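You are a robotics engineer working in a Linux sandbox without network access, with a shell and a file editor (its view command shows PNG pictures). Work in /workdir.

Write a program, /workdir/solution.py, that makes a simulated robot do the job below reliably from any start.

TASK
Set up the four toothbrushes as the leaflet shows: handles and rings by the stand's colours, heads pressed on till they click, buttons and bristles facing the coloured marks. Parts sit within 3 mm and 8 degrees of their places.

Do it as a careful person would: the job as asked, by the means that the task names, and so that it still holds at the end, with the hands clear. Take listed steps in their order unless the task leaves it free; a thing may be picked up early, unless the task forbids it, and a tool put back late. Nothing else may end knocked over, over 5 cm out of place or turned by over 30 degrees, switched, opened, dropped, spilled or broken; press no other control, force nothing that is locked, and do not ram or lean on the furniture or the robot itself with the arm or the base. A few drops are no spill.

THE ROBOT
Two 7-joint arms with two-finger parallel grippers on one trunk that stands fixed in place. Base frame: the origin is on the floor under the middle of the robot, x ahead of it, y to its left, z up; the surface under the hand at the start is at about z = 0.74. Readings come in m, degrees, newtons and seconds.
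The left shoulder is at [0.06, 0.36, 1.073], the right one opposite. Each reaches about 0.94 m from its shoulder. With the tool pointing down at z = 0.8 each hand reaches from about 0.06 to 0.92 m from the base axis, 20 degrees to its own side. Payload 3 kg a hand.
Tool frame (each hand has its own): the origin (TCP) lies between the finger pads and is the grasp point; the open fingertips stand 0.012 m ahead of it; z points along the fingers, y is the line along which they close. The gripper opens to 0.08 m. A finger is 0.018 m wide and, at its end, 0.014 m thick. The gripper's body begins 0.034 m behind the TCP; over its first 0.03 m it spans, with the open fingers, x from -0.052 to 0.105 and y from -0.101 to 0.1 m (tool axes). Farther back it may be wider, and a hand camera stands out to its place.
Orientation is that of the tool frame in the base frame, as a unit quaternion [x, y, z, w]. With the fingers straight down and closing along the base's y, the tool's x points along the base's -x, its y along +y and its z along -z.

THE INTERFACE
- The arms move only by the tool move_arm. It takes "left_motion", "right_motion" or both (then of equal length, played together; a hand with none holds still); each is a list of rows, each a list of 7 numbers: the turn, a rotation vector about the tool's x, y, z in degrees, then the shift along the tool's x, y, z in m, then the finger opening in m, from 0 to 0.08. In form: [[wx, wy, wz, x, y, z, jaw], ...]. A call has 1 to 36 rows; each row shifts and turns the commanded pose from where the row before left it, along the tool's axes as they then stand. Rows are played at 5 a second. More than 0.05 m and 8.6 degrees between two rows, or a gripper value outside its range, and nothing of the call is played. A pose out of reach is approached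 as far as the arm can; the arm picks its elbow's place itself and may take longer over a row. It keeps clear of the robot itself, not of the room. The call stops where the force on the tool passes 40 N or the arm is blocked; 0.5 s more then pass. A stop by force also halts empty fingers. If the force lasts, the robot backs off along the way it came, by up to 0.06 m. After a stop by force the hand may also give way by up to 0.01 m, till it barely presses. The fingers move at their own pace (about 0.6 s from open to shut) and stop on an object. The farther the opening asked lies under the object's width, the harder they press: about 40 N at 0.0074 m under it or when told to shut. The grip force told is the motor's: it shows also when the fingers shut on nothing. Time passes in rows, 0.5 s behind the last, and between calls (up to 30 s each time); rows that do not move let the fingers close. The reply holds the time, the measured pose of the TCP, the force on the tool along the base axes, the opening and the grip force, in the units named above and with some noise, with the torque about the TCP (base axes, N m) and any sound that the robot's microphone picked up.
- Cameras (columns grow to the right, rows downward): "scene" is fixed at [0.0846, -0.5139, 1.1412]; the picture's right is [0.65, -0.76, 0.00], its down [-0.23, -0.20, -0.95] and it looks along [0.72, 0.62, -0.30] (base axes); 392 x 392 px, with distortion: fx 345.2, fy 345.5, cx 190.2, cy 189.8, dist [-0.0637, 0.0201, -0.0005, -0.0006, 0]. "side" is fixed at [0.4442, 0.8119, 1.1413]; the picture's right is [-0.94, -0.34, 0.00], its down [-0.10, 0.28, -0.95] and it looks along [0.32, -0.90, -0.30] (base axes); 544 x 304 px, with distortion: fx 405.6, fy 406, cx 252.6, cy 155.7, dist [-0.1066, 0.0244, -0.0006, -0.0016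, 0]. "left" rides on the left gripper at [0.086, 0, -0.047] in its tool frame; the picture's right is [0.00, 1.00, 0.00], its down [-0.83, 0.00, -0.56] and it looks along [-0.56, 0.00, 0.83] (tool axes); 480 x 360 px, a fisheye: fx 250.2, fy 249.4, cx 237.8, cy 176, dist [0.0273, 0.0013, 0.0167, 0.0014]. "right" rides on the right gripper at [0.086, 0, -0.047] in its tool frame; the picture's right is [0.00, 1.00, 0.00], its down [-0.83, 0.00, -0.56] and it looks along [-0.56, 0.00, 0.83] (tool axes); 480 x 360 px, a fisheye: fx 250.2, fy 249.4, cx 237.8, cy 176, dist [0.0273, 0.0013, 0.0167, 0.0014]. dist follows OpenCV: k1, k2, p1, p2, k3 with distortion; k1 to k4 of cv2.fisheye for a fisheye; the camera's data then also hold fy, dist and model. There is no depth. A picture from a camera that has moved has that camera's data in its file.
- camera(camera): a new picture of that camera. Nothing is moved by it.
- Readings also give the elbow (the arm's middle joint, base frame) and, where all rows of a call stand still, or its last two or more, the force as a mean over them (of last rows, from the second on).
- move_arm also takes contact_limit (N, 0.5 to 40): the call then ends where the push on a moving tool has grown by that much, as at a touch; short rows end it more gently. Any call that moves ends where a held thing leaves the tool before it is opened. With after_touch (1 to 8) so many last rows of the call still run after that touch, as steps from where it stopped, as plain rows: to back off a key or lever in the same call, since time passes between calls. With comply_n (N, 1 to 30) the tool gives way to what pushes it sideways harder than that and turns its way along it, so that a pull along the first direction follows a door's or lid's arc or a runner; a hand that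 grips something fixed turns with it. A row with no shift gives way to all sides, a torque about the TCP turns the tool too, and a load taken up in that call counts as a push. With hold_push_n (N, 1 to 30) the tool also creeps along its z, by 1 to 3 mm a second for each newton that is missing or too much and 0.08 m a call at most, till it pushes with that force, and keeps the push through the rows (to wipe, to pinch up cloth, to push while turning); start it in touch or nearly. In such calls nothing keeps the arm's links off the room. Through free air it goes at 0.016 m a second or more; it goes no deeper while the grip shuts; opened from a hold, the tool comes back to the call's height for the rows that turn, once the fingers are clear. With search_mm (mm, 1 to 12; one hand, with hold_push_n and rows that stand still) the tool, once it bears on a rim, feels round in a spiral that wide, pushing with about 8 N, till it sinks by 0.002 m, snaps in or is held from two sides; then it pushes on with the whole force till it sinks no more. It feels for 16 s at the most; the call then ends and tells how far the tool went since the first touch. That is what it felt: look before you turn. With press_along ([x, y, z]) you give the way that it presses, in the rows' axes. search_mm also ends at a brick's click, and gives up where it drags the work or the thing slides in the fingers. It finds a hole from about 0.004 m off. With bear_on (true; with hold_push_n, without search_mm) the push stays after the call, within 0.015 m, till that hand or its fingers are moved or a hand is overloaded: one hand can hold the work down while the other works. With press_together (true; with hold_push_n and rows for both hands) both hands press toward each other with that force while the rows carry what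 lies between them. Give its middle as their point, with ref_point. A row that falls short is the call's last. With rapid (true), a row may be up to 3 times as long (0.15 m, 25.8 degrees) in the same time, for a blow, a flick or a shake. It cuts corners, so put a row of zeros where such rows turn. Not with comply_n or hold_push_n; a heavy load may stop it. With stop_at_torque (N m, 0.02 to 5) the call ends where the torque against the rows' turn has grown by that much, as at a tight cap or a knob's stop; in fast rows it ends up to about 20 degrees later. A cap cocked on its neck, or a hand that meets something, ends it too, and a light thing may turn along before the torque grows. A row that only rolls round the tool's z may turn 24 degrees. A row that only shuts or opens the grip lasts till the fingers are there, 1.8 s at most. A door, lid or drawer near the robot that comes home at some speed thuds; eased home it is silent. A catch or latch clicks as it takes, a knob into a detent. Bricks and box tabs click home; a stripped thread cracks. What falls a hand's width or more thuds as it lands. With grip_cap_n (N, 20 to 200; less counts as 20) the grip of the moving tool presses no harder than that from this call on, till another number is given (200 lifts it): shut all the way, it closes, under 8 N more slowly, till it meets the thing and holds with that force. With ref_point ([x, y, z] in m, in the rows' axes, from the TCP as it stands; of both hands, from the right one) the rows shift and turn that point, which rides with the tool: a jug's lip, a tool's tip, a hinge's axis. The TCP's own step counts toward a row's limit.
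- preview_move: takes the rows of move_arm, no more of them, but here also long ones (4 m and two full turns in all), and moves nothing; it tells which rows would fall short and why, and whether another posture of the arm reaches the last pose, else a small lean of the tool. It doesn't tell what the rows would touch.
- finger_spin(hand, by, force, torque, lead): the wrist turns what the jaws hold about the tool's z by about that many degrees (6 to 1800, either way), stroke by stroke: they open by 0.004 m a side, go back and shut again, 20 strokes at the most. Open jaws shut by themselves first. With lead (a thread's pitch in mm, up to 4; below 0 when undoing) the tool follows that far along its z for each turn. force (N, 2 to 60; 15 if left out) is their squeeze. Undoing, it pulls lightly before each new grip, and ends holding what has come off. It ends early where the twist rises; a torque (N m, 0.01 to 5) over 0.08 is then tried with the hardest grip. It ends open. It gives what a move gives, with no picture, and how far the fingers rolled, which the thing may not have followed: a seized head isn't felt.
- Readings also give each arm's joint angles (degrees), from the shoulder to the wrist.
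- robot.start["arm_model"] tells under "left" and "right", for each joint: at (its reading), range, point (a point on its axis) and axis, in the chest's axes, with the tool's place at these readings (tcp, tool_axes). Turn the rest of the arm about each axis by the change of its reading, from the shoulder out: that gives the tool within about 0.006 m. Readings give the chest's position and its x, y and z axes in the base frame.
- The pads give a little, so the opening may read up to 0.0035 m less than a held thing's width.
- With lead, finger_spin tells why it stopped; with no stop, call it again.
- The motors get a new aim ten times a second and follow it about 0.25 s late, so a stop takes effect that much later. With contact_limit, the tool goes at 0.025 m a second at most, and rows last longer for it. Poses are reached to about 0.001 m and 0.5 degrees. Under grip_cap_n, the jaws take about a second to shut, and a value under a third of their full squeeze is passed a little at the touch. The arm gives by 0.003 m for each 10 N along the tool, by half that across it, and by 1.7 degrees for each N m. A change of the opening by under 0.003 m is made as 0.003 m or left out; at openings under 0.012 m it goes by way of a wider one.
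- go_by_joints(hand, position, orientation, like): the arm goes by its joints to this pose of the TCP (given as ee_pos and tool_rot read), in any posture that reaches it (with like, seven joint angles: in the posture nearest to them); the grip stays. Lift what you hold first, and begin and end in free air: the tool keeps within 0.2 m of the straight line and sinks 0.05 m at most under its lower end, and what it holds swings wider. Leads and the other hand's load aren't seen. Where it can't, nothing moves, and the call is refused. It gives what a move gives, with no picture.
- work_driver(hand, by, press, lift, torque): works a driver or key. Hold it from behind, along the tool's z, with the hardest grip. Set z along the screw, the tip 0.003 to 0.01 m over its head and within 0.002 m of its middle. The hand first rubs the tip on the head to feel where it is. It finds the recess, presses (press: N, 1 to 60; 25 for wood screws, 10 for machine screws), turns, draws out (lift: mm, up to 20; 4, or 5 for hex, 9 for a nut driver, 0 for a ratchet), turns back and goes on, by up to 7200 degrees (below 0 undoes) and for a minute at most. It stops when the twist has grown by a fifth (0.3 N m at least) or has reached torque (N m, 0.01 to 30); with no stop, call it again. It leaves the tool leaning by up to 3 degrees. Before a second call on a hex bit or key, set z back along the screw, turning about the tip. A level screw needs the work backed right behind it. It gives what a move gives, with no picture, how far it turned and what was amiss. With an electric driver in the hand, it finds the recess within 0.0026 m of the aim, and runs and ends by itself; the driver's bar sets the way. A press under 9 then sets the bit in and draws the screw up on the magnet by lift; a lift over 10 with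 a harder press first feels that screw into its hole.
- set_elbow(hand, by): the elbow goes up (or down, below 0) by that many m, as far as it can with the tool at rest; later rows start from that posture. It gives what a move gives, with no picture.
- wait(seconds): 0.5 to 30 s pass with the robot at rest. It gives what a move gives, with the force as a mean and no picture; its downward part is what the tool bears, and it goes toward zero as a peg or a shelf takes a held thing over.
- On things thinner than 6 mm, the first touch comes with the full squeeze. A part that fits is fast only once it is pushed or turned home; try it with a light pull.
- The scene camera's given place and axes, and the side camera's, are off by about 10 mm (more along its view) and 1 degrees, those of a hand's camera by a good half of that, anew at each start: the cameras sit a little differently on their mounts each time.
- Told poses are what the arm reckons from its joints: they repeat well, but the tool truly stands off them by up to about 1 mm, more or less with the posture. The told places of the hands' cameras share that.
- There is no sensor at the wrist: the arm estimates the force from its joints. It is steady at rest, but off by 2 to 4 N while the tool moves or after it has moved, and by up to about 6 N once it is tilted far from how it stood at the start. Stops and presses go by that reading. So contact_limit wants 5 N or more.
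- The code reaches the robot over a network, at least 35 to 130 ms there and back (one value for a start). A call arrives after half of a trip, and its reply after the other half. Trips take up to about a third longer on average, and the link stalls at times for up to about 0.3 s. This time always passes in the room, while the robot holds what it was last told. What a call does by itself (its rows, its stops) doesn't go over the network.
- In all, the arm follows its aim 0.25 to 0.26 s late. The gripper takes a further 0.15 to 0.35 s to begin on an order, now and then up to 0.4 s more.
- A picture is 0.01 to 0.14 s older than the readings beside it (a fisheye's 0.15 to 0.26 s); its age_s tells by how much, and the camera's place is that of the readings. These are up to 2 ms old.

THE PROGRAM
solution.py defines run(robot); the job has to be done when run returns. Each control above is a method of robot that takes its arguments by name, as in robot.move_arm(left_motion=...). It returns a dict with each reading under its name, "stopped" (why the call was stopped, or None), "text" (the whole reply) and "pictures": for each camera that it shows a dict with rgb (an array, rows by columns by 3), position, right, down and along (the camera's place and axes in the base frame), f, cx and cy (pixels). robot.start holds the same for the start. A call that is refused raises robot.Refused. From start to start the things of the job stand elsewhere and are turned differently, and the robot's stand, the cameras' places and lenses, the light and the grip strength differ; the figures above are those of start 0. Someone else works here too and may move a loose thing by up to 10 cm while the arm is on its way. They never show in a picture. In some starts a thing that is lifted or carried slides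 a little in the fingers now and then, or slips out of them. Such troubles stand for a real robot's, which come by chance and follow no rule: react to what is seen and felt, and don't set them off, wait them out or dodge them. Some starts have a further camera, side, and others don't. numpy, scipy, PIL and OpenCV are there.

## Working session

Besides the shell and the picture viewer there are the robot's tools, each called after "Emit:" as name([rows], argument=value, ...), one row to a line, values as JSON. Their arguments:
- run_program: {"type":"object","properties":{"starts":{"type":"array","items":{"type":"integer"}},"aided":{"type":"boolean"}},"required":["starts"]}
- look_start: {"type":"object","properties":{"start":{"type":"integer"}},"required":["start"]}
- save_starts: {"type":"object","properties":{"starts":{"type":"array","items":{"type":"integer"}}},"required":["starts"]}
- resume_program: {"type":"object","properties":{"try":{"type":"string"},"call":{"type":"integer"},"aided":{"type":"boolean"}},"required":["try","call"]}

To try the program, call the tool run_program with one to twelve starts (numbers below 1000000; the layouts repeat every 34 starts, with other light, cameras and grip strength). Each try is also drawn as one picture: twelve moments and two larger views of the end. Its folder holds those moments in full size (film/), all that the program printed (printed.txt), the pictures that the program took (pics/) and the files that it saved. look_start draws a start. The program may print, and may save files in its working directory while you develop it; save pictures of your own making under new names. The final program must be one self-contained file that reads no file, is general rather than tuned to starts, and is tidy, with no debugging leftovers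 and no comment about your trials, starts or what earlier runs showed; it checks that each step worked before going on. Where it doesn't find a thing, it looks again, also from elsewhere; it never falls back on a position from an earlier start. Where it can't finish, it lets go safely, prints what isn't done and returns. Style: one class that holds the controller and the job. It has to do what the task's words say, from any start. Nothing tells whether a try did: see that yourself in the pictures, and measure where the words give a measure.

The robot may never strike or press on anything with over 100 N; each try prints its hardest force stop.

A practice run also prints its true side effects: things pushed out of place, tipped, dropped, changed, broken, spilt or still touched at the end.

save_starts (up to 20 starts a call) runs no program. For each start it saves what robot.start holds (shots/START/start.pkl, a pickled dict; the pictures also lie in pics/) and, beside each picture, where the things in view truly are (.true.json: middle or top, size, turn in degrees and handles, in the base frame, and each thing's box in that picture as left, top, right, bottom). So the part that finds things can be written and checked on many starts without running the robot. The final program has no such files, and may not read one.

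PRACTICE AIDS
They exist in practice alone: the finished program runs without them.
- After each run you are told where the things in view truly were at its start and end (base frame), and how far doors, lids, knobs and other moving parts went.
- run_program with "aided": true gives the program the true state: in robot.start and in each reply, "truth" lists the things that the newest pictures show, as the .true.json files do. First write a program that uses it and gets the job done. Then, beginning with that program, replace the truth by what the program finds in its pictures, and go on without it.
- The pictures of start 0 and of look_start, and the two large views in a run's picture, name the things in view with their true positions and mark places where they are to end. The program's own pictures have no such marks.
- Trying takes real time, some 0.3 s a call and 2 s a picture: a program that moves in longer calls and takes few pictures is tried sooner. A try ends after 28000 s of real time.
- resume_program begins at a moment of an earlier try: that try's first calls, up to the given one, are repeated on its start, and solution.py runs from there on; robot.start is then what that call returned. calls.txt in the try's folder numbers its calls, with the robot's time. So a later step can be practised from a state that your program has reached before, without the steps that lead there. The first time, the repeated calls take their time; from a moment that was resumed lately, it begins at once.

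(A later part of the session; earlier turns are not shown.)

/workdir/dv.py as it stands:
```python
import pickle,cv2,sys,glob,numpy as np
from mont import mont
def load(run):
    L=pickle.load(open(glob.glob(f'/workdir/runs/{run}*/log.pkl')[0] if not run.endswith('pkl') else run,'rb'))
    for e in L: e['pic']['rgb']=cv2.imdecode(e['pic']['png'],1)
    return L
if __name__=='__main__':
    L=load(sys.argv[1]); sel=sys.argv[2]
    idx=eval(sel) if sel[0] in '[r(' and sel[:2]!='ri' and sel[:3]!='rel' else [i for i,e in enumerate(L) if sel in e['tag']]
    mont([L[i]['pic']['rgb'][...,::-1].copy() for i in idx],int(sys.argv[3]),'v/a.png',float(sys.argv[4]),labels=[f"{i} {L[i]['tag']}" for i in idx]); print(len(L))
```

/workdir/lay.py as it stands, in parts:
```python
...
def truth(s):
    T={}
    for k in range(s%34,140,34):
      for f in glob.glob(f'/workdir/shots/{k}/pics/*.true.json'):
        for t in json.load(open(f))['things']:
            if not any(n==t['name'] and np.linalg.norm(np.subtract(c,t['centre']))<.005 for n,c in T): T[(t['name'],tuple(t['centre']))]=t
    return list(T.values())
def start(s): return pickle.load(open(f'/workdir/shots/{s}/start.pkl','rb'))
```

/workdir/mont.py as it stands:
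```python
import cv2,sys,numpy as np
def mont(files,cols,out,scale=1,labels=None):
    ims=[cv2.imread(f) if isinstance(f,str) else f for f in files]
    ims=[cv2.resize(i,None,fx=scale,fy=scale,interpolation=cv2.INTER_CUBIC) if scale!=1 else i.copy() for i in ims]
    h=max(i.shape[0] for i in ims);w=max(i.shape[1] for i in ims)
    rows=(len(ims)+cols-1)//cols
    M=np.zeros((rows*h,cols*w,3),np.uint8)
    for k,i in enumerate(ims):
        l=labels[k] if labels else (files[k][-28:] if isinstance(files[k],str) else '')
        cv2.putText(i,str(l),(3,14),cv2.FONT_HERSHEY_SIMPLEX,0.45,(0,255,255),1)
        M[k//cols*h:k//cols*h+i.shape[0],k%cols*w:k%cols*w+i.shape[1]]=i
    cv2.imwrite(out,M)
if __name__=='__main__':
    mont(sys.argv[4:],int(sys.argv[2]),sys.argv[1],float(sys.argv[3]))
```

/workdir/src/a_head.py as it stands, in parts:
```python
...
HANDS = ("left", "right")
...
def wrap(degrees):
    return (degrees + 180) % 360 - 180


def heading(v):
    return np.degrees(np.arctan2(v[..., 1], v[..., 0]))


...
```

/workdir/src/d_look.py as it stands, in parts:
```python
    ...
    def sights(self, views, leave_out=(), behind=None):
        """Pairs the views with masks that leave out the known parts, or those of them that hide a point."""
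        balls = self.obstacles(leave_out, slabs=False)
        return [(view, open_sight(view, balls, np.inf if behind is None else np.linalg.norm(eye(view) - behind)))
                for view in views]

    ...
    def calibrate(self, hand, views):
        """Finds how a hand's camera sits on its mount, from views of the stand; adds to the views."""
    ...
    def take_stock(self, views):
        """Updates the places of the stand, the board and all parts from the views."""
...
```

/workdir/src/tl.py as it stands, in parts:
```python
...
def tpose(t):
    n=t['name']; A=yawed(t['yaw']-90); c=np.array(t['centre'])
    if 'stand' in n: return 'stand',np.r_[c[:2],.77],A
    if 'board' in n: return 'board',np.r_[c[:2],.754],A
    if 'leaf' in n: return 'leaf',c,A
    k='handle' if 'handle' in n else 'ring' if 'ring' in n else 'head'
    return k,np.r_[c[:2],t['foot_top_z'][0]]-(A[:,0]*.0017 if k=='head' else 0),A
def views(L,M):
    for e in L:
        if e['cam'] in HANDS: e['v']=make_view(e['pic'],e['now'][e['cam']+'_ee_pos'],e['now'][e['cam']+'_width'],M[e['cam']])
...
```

Emit:
run_program(starts=[1,2,4,7,8,9,10,12,13,14], aided=true)

```text
start 1: the program ran to its end; ended at 71 s after 46 calls; force stops 0; side effects: none; picture: runs/013_start1/film.png
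truly, at the start (base frame, m): blue toothbrush handle middle [0.793, 0.245, 0.828], turned -66.0 degrees; blue marker ring middle [0.629, -0.364, 0.768], turned -97.0 degrees; green toothbrush handle middle [0.91, 0.197, 0.828], turned -139.0 degrees; green marker ring middle [0.642, -0.264, 0.768], turned -97.0 degrees; pink toothbrush handle middle [0.676, 0.294, 0.828], turned -65.0 degrees; pink marker ring middle [0.623, -0.413, 0.768], turned -97.0 degrees; orange toothbrush handle middle [0.777, 0.158, 0.828], turned -112.0 degrees; orange marker ring middle [0.636, -0.314, 0.768], turned -97.0 degrees; brush head middle [0.696, -0.271, 0.79], turned -117.0 degrees; brush head middle [0.689, -0.321, 0.79], turned -82.0 degrees; brush head middle [0.683, -0.37, 0.79], turned -97.0 degrees; brush head middle [0.677, -0.421, 0.79], turned -67.0 degrees; brush head board middle [0.66, -0.342, 0.754], turned -97.0 degrees; toothbrush charging stand middle [0.778, -0.05, 0.755], turned -90.0 degrees
truly, at the end (base frame, m): blue toothbrush handle middle [0.793, 0.245, 0.828], turned -66.0 degrees; blue marker ring middle [0.629, -0.364, 0.768], turned -97.0 degrees; green toothbrush handle middle [0.91, 0.197, 0.828], turned -139.0 degrees; green marker ring middle [0.642, -0.264, 0.768], turned -97.0 degrees; pink toothbrush handle middle [0.676, 0.294, 0.828], turned -65.0 degrees; pink marker ring middle [0.623, -0.413, 0.768], turned -97.0 degrees; orange toothbrush handle middle [0.777, 0.158, 0.828], turned -112.0 degrees; orange marker ring middle [0.636, -0.314, 0.768], turned -97.0 degrees; brush head middle [0.696, -0.271, 0.79], turned -117.0 degrees; brush head middle [0.689, -0.321, 0.79], turned -82.0 degrees; brush head middle [0.683, -0.37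, 0.79], turned -97.0 degrees; brush head middle [0.677, -0.421, 0.79], turned -67.0 degrees; toothbrush charging stand middle [0.778, -0.05, 0.755], turned -90.0 degrees; leaflet middle [0.969, -0.134, 0.873], turned -94.0 degrees; brush head board middle [0.66, -0.342, 0.754], turned -97.0 degrees
('left', 6, np.float64(32.24669326581821), np.float64(0.9870260179120208))
('right', 6, np.float64(98.64373650070809), np.float64(0.8732142178728919))
14 71.1

start 2: the program ran to its end; ended at 70 s after 46 calls; force stops 0; side effects: none; picture: runs/013_start2/film.png
truly, at the start (base frame, m): blue toothbrush handle middle [0.601, 0.293, 0.828], turned -86.0 degrees; blue marker ring middle [0.619, -0.157, 0.768], turned -70.0 degrees; green toothbrush handle middle [0.732, 0.491, 0.828], turned -112.0 degrees; green marker ring middle [0.585, -0.063, 0.768], turned -70.0 degrees; pink toothbrush handle middle [0.633, 0.434, 0.828], turned -68.0 degrees; pink marker ring middle [0.636, -0.204, 0.768], turned -70.0 degrees; orange toothbrush handle middle [0.666, 0.267, 0.828], turned -127.0 degrees; orange marker ring middle [0.602, -0.11, 0.768], turned -70.0 degrees; brush head middle [0.635, -0.044, 0.79], turned -90.0 degrees; brush head middle [0.653, -0.092, 0.79], turned -55.0 degrees; brush head middle [0.67, -0.138, 0.79], turned -70.0 degrees; brush head middle [0.688, -0.186, 0.79], turned -40.0 degrees; brush head board middle [0.637, -0.124, 0.754], turned -70.0 degrees; toothbrush charging stand middle [0.778, 0.1, 0.755], turned -90.0 degrees
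truly, at the end (base frame, m): blue toothbrush handle middle [0.601, 0.293, 0.828], turned -86.0 degrees; blue marker ring middle [0.619, -0.157, 0.768], turned -70.0 degrees; green toothbrush handle middle [0.732, 0.491, 0.828], turned -112.0 degrees; green marker ring middle [0.585, -0.063, 0.768], turned -70.0 degrees; pink toothbrush handle middle [0.633, 0.434, 0.828], turned -68.0 degrees; pink marker ring middle [0.636, -0.204, 0.768], turned -70.0 degrees; orange toothbrush handle middle [0.666, 0.267, 0.828], turned -127.0 degrees; orange marker ring middle [0.602, -0.11, 0.768], turned -70.0 degrees; brush head middle [0.635, -0.044, 0.79], turned -90.0 degrees; brush head middle [0.653, -0.092, 0.79], turned -55.0 degrees; brush head middle [0.67, -0.138, 0.79], turned -70.0 degrees; brush head middle [0.688, -0.186, 0.79], turned -40.0 degrees; toothbrush charging stand middle [0.778, 0.1, 0.755], turned -90.0 degrees; leaflet middle [1.045, 0.214, 0.873], turned -84.0 degrees; brush head board middle [0.637, -0.124, 0.754], turned -70.0 degrees
('left', 7, np.float64(58.297862238447976), np.float64(0.9165960460384713))
('right', 5, np.float64(49.08892184560642), np.float64(0.8868836982248639))
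14 69.4

start 4: the program ran to its end; ended at 67 s after 45 calls; force stops 0; side effects: none; picture: runs/013_start4/film.png
truly, at the start (base frame, m): blue toothbrush handle middle [0.716, 0.182, 0.828], turned -82.0 degrees; blue marker ring middle [0.644, -0.231, 0.768], turned -86.0 degrees; green toothbrush handle middle [0.936, 0.3, 0.828], turned -98.0 degrees; green marker ring middle [0.638, -0.131, 0.768], turned -86.0 degrees; pink toothbrush handle middle [0.746, 0.372, 0.828], turned -94.0 degrees; pink marker ring middle [0.647, -0.281, 0.768], turned -86.0 degrees; orange toothbrush handle middle [0.777, 0.194, 0.828], turned -73.0 degrees; orange marker ring middle [0.641, -0.181, 0.768], turned -86.0 degrees; brush head middle [0.692, -0.127, 0.79], turned -106.0 degrees; brush head middle [0.695, -0.178, 0.79], turned -71.0 degrees; brush head middle [0.698, -0.227, 0.79], turned -86.0 degrees; brush head middle [0.702, -0.278, 0.79], turned -56.0 degrees; brush head board middle [0.671, -0.204, 0.754], turned -86.0 degrees; toothbrush charging stand middle [0.828, 0.0, 0.755], turned -90.0 degrees; leaflet middle [1.032, -0.06, 0.873], turned -102.0 degrees
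truly, at the end (base frame, m): blue toothbrush handle middle [0.716, 0.182, 0.828], turned -82.0 degrees; blue marker ring middle [0.644, -0.231, 0.768], turned -86.0 degrees; green toothbrush handle middle [0.936, 0.3, 0.828], turned -98.0 degrees; green marker ring middle [0.638, -0.131, 0.768], turned -86.0 degrees; pink toothbrush handle middle [0.746, 0.372, 0.828], turned -94.0 degrees; pink marker ring middle [0.647, -0.281, 0.768], turned -86.0 degrees; orange toothbrush handle middle [0.777, 0.194, 0.828], turned -73.0 degrees; orange marker ring middle [0.641, -0.181, 0.768], turned -86.0 degrees; brush head middle [0.692, -0.127, 0.79], turned -106.0 degrees; brush head middle [0.695, -0.178, 0.79], turned -71.0 degrees; brush head middle [0.698, -0.227, 0.79], turned -86.0 degrees; brush head middle [0.702, -0.278, 0.79], turned -56.0 degrees; toothbrush charging stand middle [0.828, 0.0, 0.755], turned -90.0 degrees; leaflet middle [1.032, -0.06, 0.873], turned -102.0 degrees; brush head board middle [0.671, -0.204, 0.754], turned -86.0 degrees
('left', 6, np.float64(59.82074054390349), np.float64(0.944153161939536))
('right', 6, np.float64(34.08515651068154), np.float64(0.9785591990066265))
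14 66.8

start 7: the program ran to its end; ended at 65 s after 45 calls; force stops 0; side effects: none; picture: runs/013_start7/film.png
truly, at the start (base frame, m): blue toothbrush handle middle [0.743, 0.177, 0.828], turned -30.0 degrees; blue marker ring middle [0.608, -0.212, 0.768], turned -89.0 degrees; green toothbrush handle middle [0.864, 0.374, 0.828], turned -134.0 degrees; green marker ring middle [0.606, -0.112, 0.768], turned -89.0 degrees; pink toothbrush handle middle [0.602, 0.217, 0.828], turned -83.0 degrees; pink marker ring middle [0.609, -0.262, 0.768], turned -89.0 degrees; orange toothbrush handle middle [0.886, 0.201, 0.828], turned -131.0 degrees; orange marker ring middle [0.607, -0.162, 0.768], turned -89.0 degrees; brush head middle [0.66, -0.111, 0.79], turned -109.0 degrees; brush head middle [0.661, -0.162, 0.79], turned -74.0 degrees; brush head middle [0.662, -0.211, 0.79], turned -89.0 degrees; brush head middle [0.663, -0.262, 0.79], turned -59.0 degrees; brush head board middle [0.635, -0.187, 0.754], turned -89.0 degrees; toothbrush charging stand middle [0.778, 0.0, 0.755], turned -90.0 degrees
truly, at the end (base frame, m): blue toothbrush handle middle [0.743, 0.177, 0.828], turned -30.0 degrees; blue marker ring middle [0.608, -0.212, 0.768], turned -89.0 degrees; green toothbrush handle middle [0.864, 0.374, 0.828], turned -134.0 degrees; green marker ring middle [0.606, -0.112, 0.768], turned -89.0 degrees; pink toothbrush handle middle [0.602, 0.217, 0.828], turned -83.0 degrees; pink marker ring middle [0.609, -0.262, 0.768], turned -89.0 degrees; orange toothbrush handle middle [0.886, 0.201, 0.828], turned -131.0 degrees; orange marker ring middle [0.607, -0.162, 0.768], turned -89.0 degrees; brush head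 middle [0.66, -0.111, 0.79], turned -109.0 degrees; brush head middle [0.661, -0.162, 0.79], turned -74.0 degrees; brush head middle [0.662, -0.211, 0.79], turned -89.0 degrees; brush head middle [0.663, -0.262, 0.79], turned -59.0 degrees; toothbrush charging stand middle [0.778, 0.0, 0.755], turned -90.0 degrees; leaflet middle [0.952, -0.082, 0.873], turned -84.0 degrees; brush head board middle [0.635, -0.187, 0.754], turned -89.0 degrees
('left', 6, np.float64(44.73055033016137), np.float64(0.9822356049709088))
('right', 6, np.float64(64.19183820882655), np.float64(0.988766762331383))
14 65.0

start 8: the program ran to its end; ended at 65 s after 43 calls; force stops 0; side effects: none; picture: runs/013_start8/film.png
truly, at the start (base frame, m): blue toothbrush handle middle [0.695, 0.359, 0.828], turned -64.0 degrees; blue marker ring middle [0.714, -0.179, 0.768], turned -116.0 degrees; green toothbrush handle middle [0.837, 0.453, 0.828], turned -147.0 degrees; green marker ring middle [0.757, -0.088, 0.768], turned -116.0 degrees; pink toothbrush handle middle [0.775, 0.377, 0.828], turned -46.0 degrees; pink marker ring middle [0.692, -0.224, 0.768], turned -116.0 degrees; orange toothbrush handle middle [0.952, 0.287, 0.828], turned -132.0 degrees; orange marker ring middle [0.735, -0.133, 0.768], turned -116.0 degrees; brush head middle [0.806, -0.111, 0.79], turned -136.0 degrees; brush head middle [0.784, -0.157, 0.79], turned -101.0 degrees; brush head middle [0.763, -0.202, 0.79], turned -116.0 degrees; brush head middle [0.741, -0.248, 0.79], turned -86.0 degrees; brush head board middle [0.75, -0.168, 0.754], turned -116.0 degrees; toothbrush charging stand middle [0.828, 0.15, 0.755], turned -90.0 degrees
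truly, at the end (base frame, m): blue toothbrush handle middle [0.695, 0.359, 0.828], turned -64.0 degrees; blue marker ring middle [0.714, -0.179, 0.768], turned -116.0 degrees; green toothbrush handle middle [0.837, 0.453, 0.828], turned -147.0 degrees; green marker ring middle [0.757, -0.088, 0.768], turned -116.0 degrees; pink toothbrush handle middle [0.775, 0.377, 0.828], turned -46.0 degrees; pink marker ring middle [0.692, -0.224, 0.768], turned -116.0 degrees; orange toothbrush handle middle [0.952, 0.287, 0.828], turned -132.0 degrees; orange marker ring middle [0.735, -0.133, 0.768], turned -116.0 degrees; brush head middle [0.806, -0.111, 0.79], turned -136.0 degrees; brush head middle [0.784, -0.157, 0.79], turned -101.0 degrees; brush head middle [0.763, -0.202, 0.79], turned -116.0 degrees; brush head middle [0.741, -0.248, 0.79], turned -86.0 degrees; toothbrush charging stand middle [0.828, 0.15, 0.755], turned -90.0 degrees; leaflet middle [1.103, 0.122, 0.873], turned -87.0 degrees; brush head board middle [0.75, -0.168, 0.754], turned -116.0 degrees
('left', 7, np.float64(27.998315270699695), np.float64(0.9499322296243924))
('right', 4, np.float64(15.17892753864481), np.float64(0.8361257795343678))
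13 64.9

start 9: the program ran to its end; ended at 72 s after 46 calls; force stops 0; side effects: none; picture: runs/013_start9/film.png
truly, at the start (base frame, m): blue toothbrush handle middle [0.705, 0.22, 0.828], turned -40.0 degrees; blue marker ring middle [0.689, -0.295, 0.768], turned -115.0 degrees; green toothbrush handle middle [0.736, 0.329, 0.828], turned -108.0 degrees; green marker ring middle [0.731, -0.205, 0.768], turned -115.0 degrees; pink toothbrush handle middle [0.611, 0.304, 0.828], turned -80.0 degrees; pink marker ring middle [0.669, -0.341, 0.768], turned -115.0 degrees; orange toothbrush handle middle [0.794, 0.229, 0.828], turned -115.0 degrees; orange marker ring middle [0.71, -0.25, 0.768], turned -115.0 degrees; brush head middle [0.781, -0.227, 0.79], turned -135.0 degrees; brush head middle [0.759, -0.273, 0.79], turned -100.0 degrees; brush head middle [0.739, -0.318, 0.79], turned -115.0 degrees; brush head middle [0.718, -0.364, 0.79], turned -85.0 degrees; brush head board middle [0.725, -0.284, 0.754], turned -115.0 degrees; toothbrush charging stand middle [0.778, 0.05, 0.755], turned -90.0 degrees; leaflet middle [0.964, 0.053, 0.873], turned -97.0 degrees
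truly, at the end (base frame, m): blue toothbrush handle middle [0.705, 0.22, 0.828], turned -40.0 degrees; blue marker ring middle [0.689, -0.295, 0.768], turned -115.0 degrees; green toothbrush handle middle [0.736, 0.329, 0.828], turned -108.0 degrees; green marker ring middle [0.731, -0.205, 0.768], turned -115.0 degrees; pink toothbrush handle middle [0.611, 0.304, 0.828], turned -80.0 degrees; pink marker ring middle [0.669, -0.341, 0.768], turned -115.0 degrees; orange toothbrush handle middle [0.794, 0.229, 0.828], turned -115.0 degrees; orange marker ring middle [0.71, -0.25, 0.768], turned -115.0 degrees; brush head middle [0.781, -0.227, 0.79], turned -135.0 degrees; brush head middle [0.759, -0.273, 0.79], turned -100.0 degrees; brush head middle [0.739, -0.318, 0.79], turned -115.0 degrees; brush head middle [0.718, -0.364, 0.79], turned -85.0 degrees; toothbrush charging stand middle [0.778, 0.05, 0.755], turned -90.0 degrees; leaflet middle [0.964, 0.053, 0.873], turned -97.0 degrees; brush head board middle [0.725, -0.284, 0.754], turned -115.0 degrees
('left', 6, np.float64(32.670334889617145), np.float64(0.9825541071904481))
('right', 6, np.float64(39.25901444790428), np.float64(0.9632566181268385))
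14 72.0

start 10: the program ran to its end; ended at 70 s after 45 calls; force stops 0; side effects: none; picture: runs/013_start10/film.png
truly, at the start (base frame, m): blue toothbrush handle middle [0.717, 0.378, 0.828], turned -66.0 degrees; blue marker ring middle [0.75, -0.204, 0.768], turned -61.0 degrees; green toothbrush handle middle [0.831, 0.483, 0.828], turned -108.0 degrees; green marker ring middle [0.701, -0.116, 0.768], turned -61.0 degrees; pink toothbrush handle middle [0.819, 0.413, 0.828], turned -54.0 degrees; pink marker ring middle [0.775, -0.247, 0.768], turned -61.0 degrees; orange toothbrush handle middle [0.913, 0.285, 0.828], turned -85.0 degrees; orange marker ring middle [0.726, -0.16, 0.768], turned -61.0 degrees; brush head middle [0.748, -0.089, 0.79], turned -81.0 degrees; brush head middle [0.773, -0.134, 0.79], turned -46.0 degrees; brush head middle [0.797, -0.177, 0.79], turned -61.0 degrees; brush head middle [0.822, -0.221, 0.79], turned -31.0 degrees; brush head board middle [0.762, -0.168, 0.754], turned -61.0 degrees; toothbrush charging stand middle [0.778, 0.1, 0.755], turned -90.0 degrees
truly, at the end (base frame, m): blue toothbrush handle middle [0.717, 0.378, 0.828], turned -66.0 degrees; blue marker ring middle [0.75, -0.204, 0.768], turned -61.0 degrees; green toothbrush handle middle [0.831, 0.483, 0.828], turned -108.0 degrees; green marker ring middle [0.701, -0.116, 0.768], turned -61.0 degrees; pink toothbrush handle middle [0.819, 0.413, 0.828], turned -54.0 degrees; pink marker ring middle [0.775, -0.247, 0.768], turned -61.0 degrees; orange toothbrush handle middle [0.913, 0.285, 0.828], turned -85.0 degrees; orange marker ring middle [0.726, -0.16, 0.768], turned -61.0 degrees; brush head middle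 [0.748, -0.089, 0.79], turned -81.0 degrees; brush head middle [0.773, -0.134, 0.79], turned -46.0 degrees; brush head middle [0.797, -0.177, 0.79], turned -61.0 degrees; brush head middle [0.822, -0.221, 0.79], turned -31.0 degrees; toothbrush charging stand middle [0.778, 0.1, 0.755], turned -90.0 degrees; leaflet middle [1.065, 0.237, 0.873], turned -94.0 degrees; brush head board middle [0.762, -0.168, 0.754], turned -61.0 degrees
('left', 7, np.float64(39.536689080053435), np.float64(0.9820337646260276))
('right', 5, np.float64(47.75790447863022), np.float64(0.8662493246806189))
14 70.2

start 12: the program ran to its end; ended at 63 s after 43 calls; force stops 0; side effects: none; picture: runs/013_start12/film.png
truly, at the start (base frame, m): blue toothbrush handle middle [0.721, 0.371, 0.828], turned -31.0 degrees; blue marker ring middle [0.698, -0.146, 0.768], turned -88.0 degrees; green toothbrush handle middle [0.96, 0.486, 0.828], turned -96.0 degrees; green marker ring middle [0.695, -0.046, 0.768], turned -88.0 degrees; pink toothbrush handle middle [0.808, 0.461, 0.828], turned -90.0 degrees; pink marker ring middle [0.699, -0.196, 0.768], turned -88.0 degrees; orange toothbrush handle middle [0.749, 0.25, 0.828], turned -97.0 degrees; orange marker ring middle [0.696, -0.096, 0.768], turned -88.0 degrees; brush head middle [0.749, -0.044, 0.79], turned -108.0 degrees; brush head middle [0.751, -0.095, 0.79], turned -73.0 degrees; brush head middle [0.752, -0.145, 0.79], turned -88.0 degrees; brush head middle [0.754, -0.196, 0.79], turned -58.0 degrees
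truly, at the end (base frame, m): blue toothbrush handle middle [0.721, 0.371, 0.828], turned -31.0 degrees; blue marker ring middle [0.698, -0.146, 0.768], turned -88.0 degrees; green toothbrush handle middle [0.96, 0.486, 0.828], turned -96.0 degrees; green marker ring middle [0.695, -0.046, 0.768], turned -88.0 degrees; pink toothbrush handle middle [0.808, 0.461, 0.828], turned -90.0 degrees; pink marker ring middle [0.699, -0.196, 0.768], turned -88.0 degrees; orange toothbrush handle middle [0.749, 0.25, 0.828], turned -97.0 degrees; orange marker ring middle [0.696, -0.096, 0.768], turned -88.0 degrees; brush head middle [0.749, -0.044, 0.79], turned -108.0 degrees; brush head middle [0.751, -0.095, 0.79], turned -73.0 degrees; brush head middle [0.752, -0.145, 0.79], turned -88.0 degrees; brush head middle [0.754, -0.196, 0.79], turned -58.0 degrees; toothbrush charging stand middle [0.828, 0.15, 0.755], turned -90.0 degrees; brush head board middle [0.725, -0.121, 0.754], turned -88.0 degrees; leaflet middle [1.121, 0.195, 0.873], turned -82.0 degrees
('left', 7, np.float64(48.94723223454998), np.float64(0.9765267384108314))
('right', 4, np.float64(91.07028992175462), np.float64(0.9081313334557122))
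13 62.4

start 13: the program ran to its end; ended at 68 s after 45 calls; force stops 0; side effects: none; picture: runs/013_start13/film.png
truly, at the start (base frame, m): blue toothbrush handle middle [0.776, 0.282, 0.828], turned -57.0 degrees; blue marker ring middle [0.622, -0.237, 0.768], turned -94.0 degrees; green toothbrush handle middle [0.898, 0.463, 0.828], turned -163.0 degrees; green marker ring middle [0.629, -0.138, 0.768], turned -94.0 degrees; pink toothbrush handle middle [0.701, 0.468, 0.828], turned -88.0 degrees; pink marker ring middle [0.618, -0.287, 0.768], turned -94.0 degrees; orange toothbrush handle middle [0.834, 0.28, 0.828], turned -133.0 degrees; orange marker ring middle [0.625, -0.188, 0.768], turned -94.0 degrees; brush head middle [0.683, -0.141, 0.79], turned -114.0 degrees; brush head middle [0.679, -0.192, 0.79], turned -79.0 degrees; brush head middle [0.676, -0.241, 0.79], turned -94.0 degrees; brush head middle [0.673, -0.292, 0.79], turned -64.0 degrees; brush head board middle [0.651, -0.214, 0.754], turned -94.0 degrees; toothbrush charging stand middle [0.778, 0.1, 0.755], turned -90.0 degrees; leaflet middle [0.99, 0.018, 0.873], turned -99.0 degrees
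truly, at the end (base frame, m): blue toothbrush handle middle [0.776, 0.282, 0.828], turned -57.0 degrees; blue marker ring middle [0.622, -0.237, 0.768], turned -94.0 degrees; green toothbrush handle middle [0.898, 0.463, 0.828], turned -163.0 degrees; green marker ring middle [0.629, -0.138, 0.768], turned -94.0 degrees; pink toothbrush handle middle [0.701, 0.468, 0.828], turned -88.0 degrees; pink marker ring middle [0.618, -0.287, 0.768], turned -94.0 degrees; orange toothbrush handle middle [0.834, 0.28, 0.828], turned -133.0 degrees; orange marker ring middle [0.625, -0.188, 0.768], turned -94.0 degrees; brush head middle [0.683, -0.141, 0.79], turned -114.0 degrees; brush head middle [0.679, -0.192, 0.79], turned -79.0 degrees; brush head middle [0.676, -0.241, 0.79], turned -94.0 degrees; brush head middle [0.673, -0.292, 0.79], turned -64.0 degrees; toothbrush charging stand middle [0.778, 0.1, 0.755], turned -90.0 degrees; leaflet middle [0.99, 0.018, 0.873], turned -99.0 degrees; brush head board middle [0.651, -0.214, 0.754], turned -94.0 degrees
('left', 7, np.float64(57.46641919004604), np.float64(0.944973750126502))
('right', 6, np.float64(32.13748840332507), np.float64(0.971548586035394))
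14 68.3

start 14: the program ran to its end; ended at 63 s after 42 calls; force stops 0; side effects: none; picture: runs/013_start14/film.png
truly, at the start (base frame, m): blue toothbrush handle middle [0.622, 0.193, 0.828], turned -53.0 degrees; blue marker ring middle [0.689, -0.266, 0.768], turned -78.0 degrees; green toothbrush handle middle [0.924, 0.31, 0.828], turned -87.0 degrees; green marker ring middle [0.668, -0.168, 0.768], turned -78.0 degrees; pink toothbrush handle middle [0.759, 0.334, 0.828], turned -63.0 degrees; pink marker ring middle [0.699, -0.314, 0.768], turned -78.0 degrees; orange toothbrush handle middle [0.824, 0.317, 0.828], turned -71.0 degrees; orange marker ring middle [0.678, -0.217, 0.768], turned -78.0 degrees; brush head middle [0.721, -0.156, 0.79], turned -98.0 degrees; brush head middle [0.731, -0.206, 0.79], turned -63.0 degrees; brush head middle [0.742, -0.254, 0.79], turned -78.0 degrees; brush head middle [0.753, -0.304, 0.79], turned -48.0 degrees; brush head board middle [0.711, -0.235, 0.754], turned -78.0 degrees; toothbrush charging stand middle [0.828, 0.05, 0.755], turned -90.0 degrees
truly, at the end (base frame, m): blue toothbrush handle middle [0.622, 0.193, 0.828], turned -53.0 degrees; blue marker ring middle [0.689, -0.266, 0.768], turned -78.0 degrees; green toothbrush handle middle [0.924, 0.31, 0.828], turned -87.0 degrees; green marker ring middle [0.668, -0.168, 0.768], turned -78.0 degrees; pink toothbrush handle middle [0.759, 0.334, 0.828], turned -63.0 degrees; pink marker ring middle [0.699, -0.314, 0.768], turned -78.0 degrees; orange toothbrush handle middle [0.824, 0.317, 0.828], turned -71.0 degrees; orange marker ring middle [0.678, -0.217, 0.768], turned -78.0 degrees; brush head middle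 [0.721, -0.156, 0.79], turned -98.0 degrees; brush head middle [0.731, -0.206, 0.79], turned -63.0 degrees; brush head middle [0.742, -0.254, 0.79], turned -78.0 degrees; brush head middle [0.753, -0.304, 0.79], turned -48.0 degrees; toothbrush charging stand middle [0.828, 0.05, 0.755], turned -90.0 degrees; leaflet middle [1.013, -0.023, 0.873], turned -91.0 degrees; brush head board middle [0.711, -0.235, 0.754], turned -78.0 degrees
('left', 6, np.float64(33.538845398270766), np.float64(0.9621925949425075))
('right', 4, np.float64(21.632366487478), np.float64(0.9613316337319738))
13 62.8
```

```bash
cd /workdir; cat > src/tj.py <<'E'
import sys,time,pickle,glob; sys.path.insert(0,'/workdir')
exec(''.join(open('/workdir/src/'+f).read()+'\n' for f in ('a_head.py','a_see.py','b_motion.py','c_plan.py','d_look.py','e_job.py')))
from dv import load
from mont import mont
from lay import start,truth
np.set_printoptions(suppress=True,linewidth=200,precision=4,legacy='1.25')
exec(open('/workdir/src/tl.py').read().split("precision=4)\n")[1])
class Off(ToothbrushJob):
    verbose=0
    def __init__(s): super().__init__(Record(start=start(0))); s.notes={}
    def look_at(s,*a): return []
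    def note(s,tag,part,*a):
        if tag=='locate':
            fit,fits=a; far=[f.score for f in fits if f.score and (np.linalg.norm(f.foot-fit.foot)>.008)]
            s.notes.setdefault(id(part),[]).append(f"{fit.score:.2f}({getattr(fit,'paint',0):.2f})/{max(far,default=0):.2f}")
        if tag=='button': s.notes[id(part)].append(f'b{a[1]:.2f}')
def errs(J,T):
    out=[]
    for p in J.parts:
        if p.foot is None: out.append(f'{p.colour} {p.kind} MISSING {J.notes.get(id(p))}'); continue
        c=[tpose(t) for t in T if tpose(t)[0]==p.kind and (p.kind=='head' or p.colour in t['name'])]; c=min(c,key=lambda x:np.linalg.norm(x[1]-p.foot))
        out.append(f"{p.colour[0]}{p.kind[:2]} {np.linalg.norm(p.foot-c[1])*1e3:.1f}"+(f" {wrap(heading(p.axes[:,0])-heading(c[2][:,0])):+.0f}d" if p.kind!='ring' else '')+' '+' '.join(J.notes.get(id(p),[])))
    return out
def setup(run):
    L=load(run); J=Off(); views(L,J.mount); V={h:[e['v'] for e in L if e['cam']==h and e['tag']=='survey'] for h in HANDS}
    J.stand=max(filter(None,map(find_stand,J.sights(V['left'][:3]))),key=lambda s:s.support)
    for h in HANDS: J.calibrate(h,V[h][:7])
    return L,J,V
E
cat > src/t_s.py <<'E'
from tj import *
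for s in sys.argv[1:]:
    L,J,V=setup(f'runs/013_start{s}/log.pkl'); t=time.time(); J.take_stock(V['left']+V['right'])
    print(s,'%.0fs'%(time.time()-t),' | '.join(errs(J,truth(int(s)))),flush=True)
E
export OMP_NUM_THREADS=1; (python src/t_s.py 1 2 4 7 8 > v/o1.txt 2>&1 & python src/t_s.py 9 10 12 13 14 > v/o2.txt 2>&1; wait); cat v/o1.txt v/o2.txt
```

```text
1 43s bha 0.9 +7d 0.00(0.00)/0.00 0.63(0.55)/0.08 b0.25 | gha 0.3 -4d 0.00(0.00)/0.00 0.74(0.84)/0.06 b0.37 | pha 0.3 +1d 0.00(0.00)/0.00 0.77(0.87)/0.07 b0.32 | orange handle MISSING ['0.00(0.00)/0.00', '0.80(0.65)/0.04', 'b0.01'] | bri 549.7 0.00(0.00)/0.00 0.44(0.70)/0.28 0.58(0.50)/0.57 | gri 0.9 0.00(0.00)/0.00 0.69(0.54)/0.45 | pri 0.3 0.00(0.00)/0.00 0.60(0.46)/0.43 | ori 5.0 0.00(0.00)/0.00 0.38(0.46)/0.38 0.61(0.59)/0.48 | bhe 1.7 +2d 0.00(0.00)/0.00 0.70(0.50)/0.68 | ghe 2.1 +1d 0.00(0.00)/0.00 0.69(0.53)/0.61 | phe 1.5 +3d 0.00(0.00)/0.00 0.62(0.44)/0.40 | orange head MISSING ['0.00(0.00)/0.00', '0.40(0.35)/0.22', '0.28(0.32)/0.27']
2 25s bha 0.6 -12d 0.00(0.00)/0.00 0.73(0.67)/0.08 b0.28 | gha 1.2 +6d 0.00(0.00)/0.00 0.75(0.75)/0.10 b0.36 | pha 1.7 +3d 0.00(0.00)/0.00 0.77(0.87)/0.11 b0.33 | orange handle MISSING ['0.00(0.00)/0.00', '0.73(0.65)/0.09', 'b0.01'] | bri 365.5 0.00(0.00)/0.00 0.44(0.73)/0.28 0.58(0.50)/0.56 | gri 10.3 0.00(0.00)/0.00 0.66(0.59)/0.43 | pri 1.8 0.00(0.00)/0.00 0.63(0.49)/0.43 | ori 10.1 0.00(0.00)/0.00 0.60(0.47)/0.40 | bhe 0.7 +4d 0.00(0.00)/0.00 0.80(0.52)/0.74 | ghe 0.4 -2d 0.00(0.00)/0.00 0.80(0.52)/0.74 | phe 0.5 +2d 0.00(0.00)/0.00 0.74(0.55)/0.71 | ohe 0.7 -1d 0.00(0.00)/0.00 0.71(0.60)/0.28
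4 27s blue handle MISSING ['0.00(0.00)/0.00', '0.82(0.66)/0.09', 'b0.01'] | gha 0.4 +13d 0.00(0.00)/0.00 0.77(0.83)/0.08 b0.29 | pha 0.6 +1d 0.00(0.00)/0.00 0.75(0.85)/0.08 b0.27 | orange handle MISSING ['0.00(0.00)/0.00', '0.76(0.59)/0.05', 'b0.14'] | bri 347.6 0.00(0.00)/0.00 0.46(0.67)/0.43 0.60(0.50)/0.56 | gri 0.8 0.00(0.00)/0.00 0.64(0.67)/0.45 | pri 1.0 0.00(0.00)/0.00 0.59(0.59)/0.41 | ori 6.5 0.00(0.00)/0.00 0.41(0.35)/0.40 0.67(0.65)/0.53 | bhe 0.9 +7d 0.00(0.00)/0.00 0.76(0.60)/0.74 | ghe 0.6 +4d 0.00(0.00)/0.00 0.74(0.49)/0.71 | phe 1.0 -1d 0.00(0.00)/0.00 0.71(0.49)/0.59 | ohe 1.3 -8d 0.00(0.00)/0.00 0.59(0.50)/0.19
7 26s bha 0.9 +2d 0.00(0.00)/0.00 0.81(0.66)/0.09 b0.60 | green handle MISSING ['0.00(0.00)/0.00', '0.82(0.65)/0.07', 'b0.01'] | pha 1.5 +5d 0.00(0.00)/0.00 0.72(0.71)/0.06 b0.18 | orange handle MISSING ['0.00(0.00)/0.00', '0.84(0.65)/0.05', 'b0.03'] | bri 300.1 0.00(0.00)/0.00 0.46(0.73)/0.38 0.58(0.50)/0.57 | gri 544.1 0.00(0.00)/0.00 0.50(0.89)/0.47 0.62(0.64)/0.57 | pri 0.6 0.00(0.00)/0.00 0.61(0.63)/0.52 | ori 10.6 0.00(0.00)/0.00 0.69(0.49)/0.66 | bhe 0.8 +1d 0.00(0.00)/0.00 0.74(0.50)/0.73 | ghe 0.6 +2d 0.00(0.00)/0.00 0.76(0.67)/0.73 | phe 0.7 +1d 0.00(0.00)/0.00 0.73(0.65)/0.71 | ohe 0.7 -2d 0.00(0.00)/0.00 0.71(0.64)/0.40
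8 26s blue handle MISSING ['0.00(0.00)/0.00', '0.81(0.65)/0.13', 'b0.02'] | green handle MISSING ['0.00(0.00)/0.00', '0.78(0.78)/0.13', 'b0.01'] | pha 0.8 +4d 0.00(0.00)/0.00 0.78(0.72)/0.15 b0.36 | oha 0.8 +6d 0.00(0.00)/0.00 0.74(0.58)/0.05 b0.31 | bri 471.0 0.00(0.00)/0.00 0.44(0.69)/0.43 0.63(0.50)/0.55 | gri 541.2 0.00(0.00)/0.00 0.52(0.82)/0.43 | pri 1.0 0.00(0.00)/0.00 0.63(0.72)/0.49 | ori 1.6 0.00(0.00)/0.00 0.65(0.56)/0.42 | bhe 0.7 -2d 0.00(0.00)/0.00 0.78(0.58)/0.67 | ghe 0.9 -5d 0.00(0.00)/0.00 0.67(0.49)/0.62 | phe 3.5 +0d 0.00(0.00)/0.00 0.62(0.44)/0.61 | ohe 2.7 +1d 0.00(0.00)/0.00 0.61(0.43)/0.03
9 22s bha 1.3 +7d 0.00(0.00)/0.00 0.78(0.75)/0.05 b0.52 | green handle MISSING ['0.00(0.00)/0.00', '0.78(0.62)/0.10', 'b0.02'] | pha 1.5 -6d 0.00(0.00)/0.00 0.79(0.82)/0.11 b0.19 | orange handle MISSING ['0.00(0.00)/0.00', '0.81(0.67)/0.06', 'b0.02'] | bri 422.1 0.00(0.00)/0.00 0.47(0.72)/0.32 0.58(0.50)/0.57 | gri 1.6 0.00(0.00)/0.00 0.71(0.81)/0.55 | pri 0.5 0.00(0.00)/0.00 0.57(0.54)/0.42 | ori 2.4 0.00(0.00)/0.00 0.65(0.52)/0.62 | bhe 0.8 -1d 0.00(0.00)/0.00 0.75(0.52)/0.75 | ghe 1.0 +0d 0.00(0.00)/0.00 0.75(0.48)/0.72 | phe 1.1 -0d 0.00(0.00)/0.00 0.70(0.47)/0.61 | ohe 0.9 -2d 0.00(0.00)/0.00 0.61(0.42)/0.00
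10 23s bha 0.9 +12d 0.00(0.00)/0.00 0.79(0.77)/0.06 b0.32 | gha 1.5 +4d 0.00(0.00)/0.00 0.52(0.42)/0.07 b0.38 | pha 0.9 +4d 0.00(0.00)/0.00 0.87(0.95)/0.08 b0.40 | oha 0.7 +4d 0.00(0.00)/0.00 0.81(0.65)/0.07 b0.65 | bri 568.9 0.00(0.00)/0.00 0.45(0.69)/0.16 0.61(0.50)/0.59 | gri 10.6 0.00(0.00)/0.00 0.71(0.66)/0.66 | pri 0.3 0.00(0.00)/0.00 0.69(0.70)/0.41 | ori 1.3 0.00(0.00)/0.00 0.62(0.46)/0.41 | bhe 1.1 -1d 0.00(0.00)/0.00 0.77(0.51)/0.77 | ghe 1.2 -6d 0.00(0.00)/0.00 0.77(0.60)/0.74 | phe 0.7 +6d 0.00(0.00)/0.00 0.74(0.52)/0.72 | ohe 1.4 +7d 0.00(0.00)/0.00 0.72(0.52)/0.35
12 77s bha 1.1 +8d 0.00(0.00)/0.00 0.73(0.62)/0.12 b0.52 | gha 1.5 +8d 0.00(0.00)/0.00 0.77(0.74)/0.07 b0.27 | pink handle MISSING ['0.00(0.00)/0.00', '0.77(0.90)/0.08', 'b0.01'] | orange handle MISSING ['0.00(0.00)/0.00', '0.67(0.47)/0.05', 'b0.01'] | bri 468.9 0.00(0.00)/0.00 0.41(0.59)/0.15 0.55(0.50)/0.50 | gri 1.4 0.00(0.00)/0.00 0.62(0.57)/0.40 | pri 662.0 0.00(0.00)/0.00 0.50(0.97)/0.46 | ori 5.6 0.00(0.00)/0.00 0.35(0.63)/0.29 0.65(0.50)/0.45 | bhe 1.5 -2d 0.00(0.00)/0.00 0.62(0.59)/0.59 | green head MISSING ['0.00(0.00)/0.00', '0.59(0.50)/0.48', '0.31(0.42)/0.21'] | pink head MISSING ['0.00(0.00)/0.00', '0.59(0.50)/0.48', '0.31(0.42)/0.21'] | orange head MISSING ['0.00(0.00)/0.00', '0.59(0.50)/0.48', '0.31(0.42)/0.21']
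13 46s bha 1.0 +4d 0.00(0.00)/0.00 0.79(0.76)/0.11 b0.58 | green handle MISSING ['0.00(0.00)/0.00', '0.77(0.84)/0.10', 'b0.05'] | pha 1.1 +1d 0.00(0.00)/0.00 0.81(0.92)/0.08 b0.29 | orange handle MISSING ['0.00(0.00)/0.00', '0.79(0.62)/0.05', 'b0.02'] | bri 435.7 0.00(0.00)/0.00 0.47(0.70)/0.38 0.59(0.50)/0.52 | gri 649.0 0.00(0.00)/0.00 0.50(0.88)/0.44 0.55(0.50)/0.54 | pri 0.8 0.00(0.00)/0.00 0.67(0.58)/0.43 | ori 10.0 0.00(0.00)/0.00 0.56(0.47)/0.49 | bhe 0.3 +1d 0.00(0.00)/0.00 0.78(0.52)/0.76 | ghe 0.8 +0d 0.00(0.00)/0.00 0.78(0.67)/0.76 | phe 0.4 -0d 0.00(0.00)/0.00 0.76(0.57)/0.42 | ohe 15.4 +14d 0.00(0.00)/0.00 0.42(0.30)/0.07 0.51(0.51)/0.39
14 50s bha 0.8 +2d 0.00(0.00)/0.00 0.75(0.74)/0.09 b0.36 | gha 2.0 +7d 0.00(0.00)/0.00 0.79(0.78)/0.06 b0.38 | pha 0.7 +8d 0.00(0.00)/0.00 0.78(0.78)/0.09 b0.20 | oha 1.2 +7d 0.00(0.00)/0.00 0.79(0.55)/0.06 b0.35 | bri 381.9 0.00(0.00)/0.00 0.41(0.66)/0.34 0.59(0.50)/0.53 | gri 6.3 0.00(0.00)/0.00 0.46(0.33)/0.45 0.70(0.50)/0.62 | pri 1.2 0.00(0.00)/0.00 0.58(0.59)/0.42 | ori 6.4 0.00(0.00)/0.00 0.46(0.38)/0.45 0.71(0.50)/0.54 | bhe 0.8 -2d 0.00(0.00)/0.00 0.71(0.69)/0.69 | ghe 1.0 -4d 0.00(0.00)/0.00 0.69(0.59)/0.52 | phe 0.1 +6d 0.00(0.00)/0.00 0.52(0.37)/0.46 | orange head MISSING ['0.00(0.00)/0.00', '0.46(0.31)/0.19', '0.09(0.20)/0.09']
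```

```bash
cd /workdir; python dv.py runs/013_start9/log.pkl '[0,1,2,3,7,8,9,12]' 4 1
```

```text
14
```

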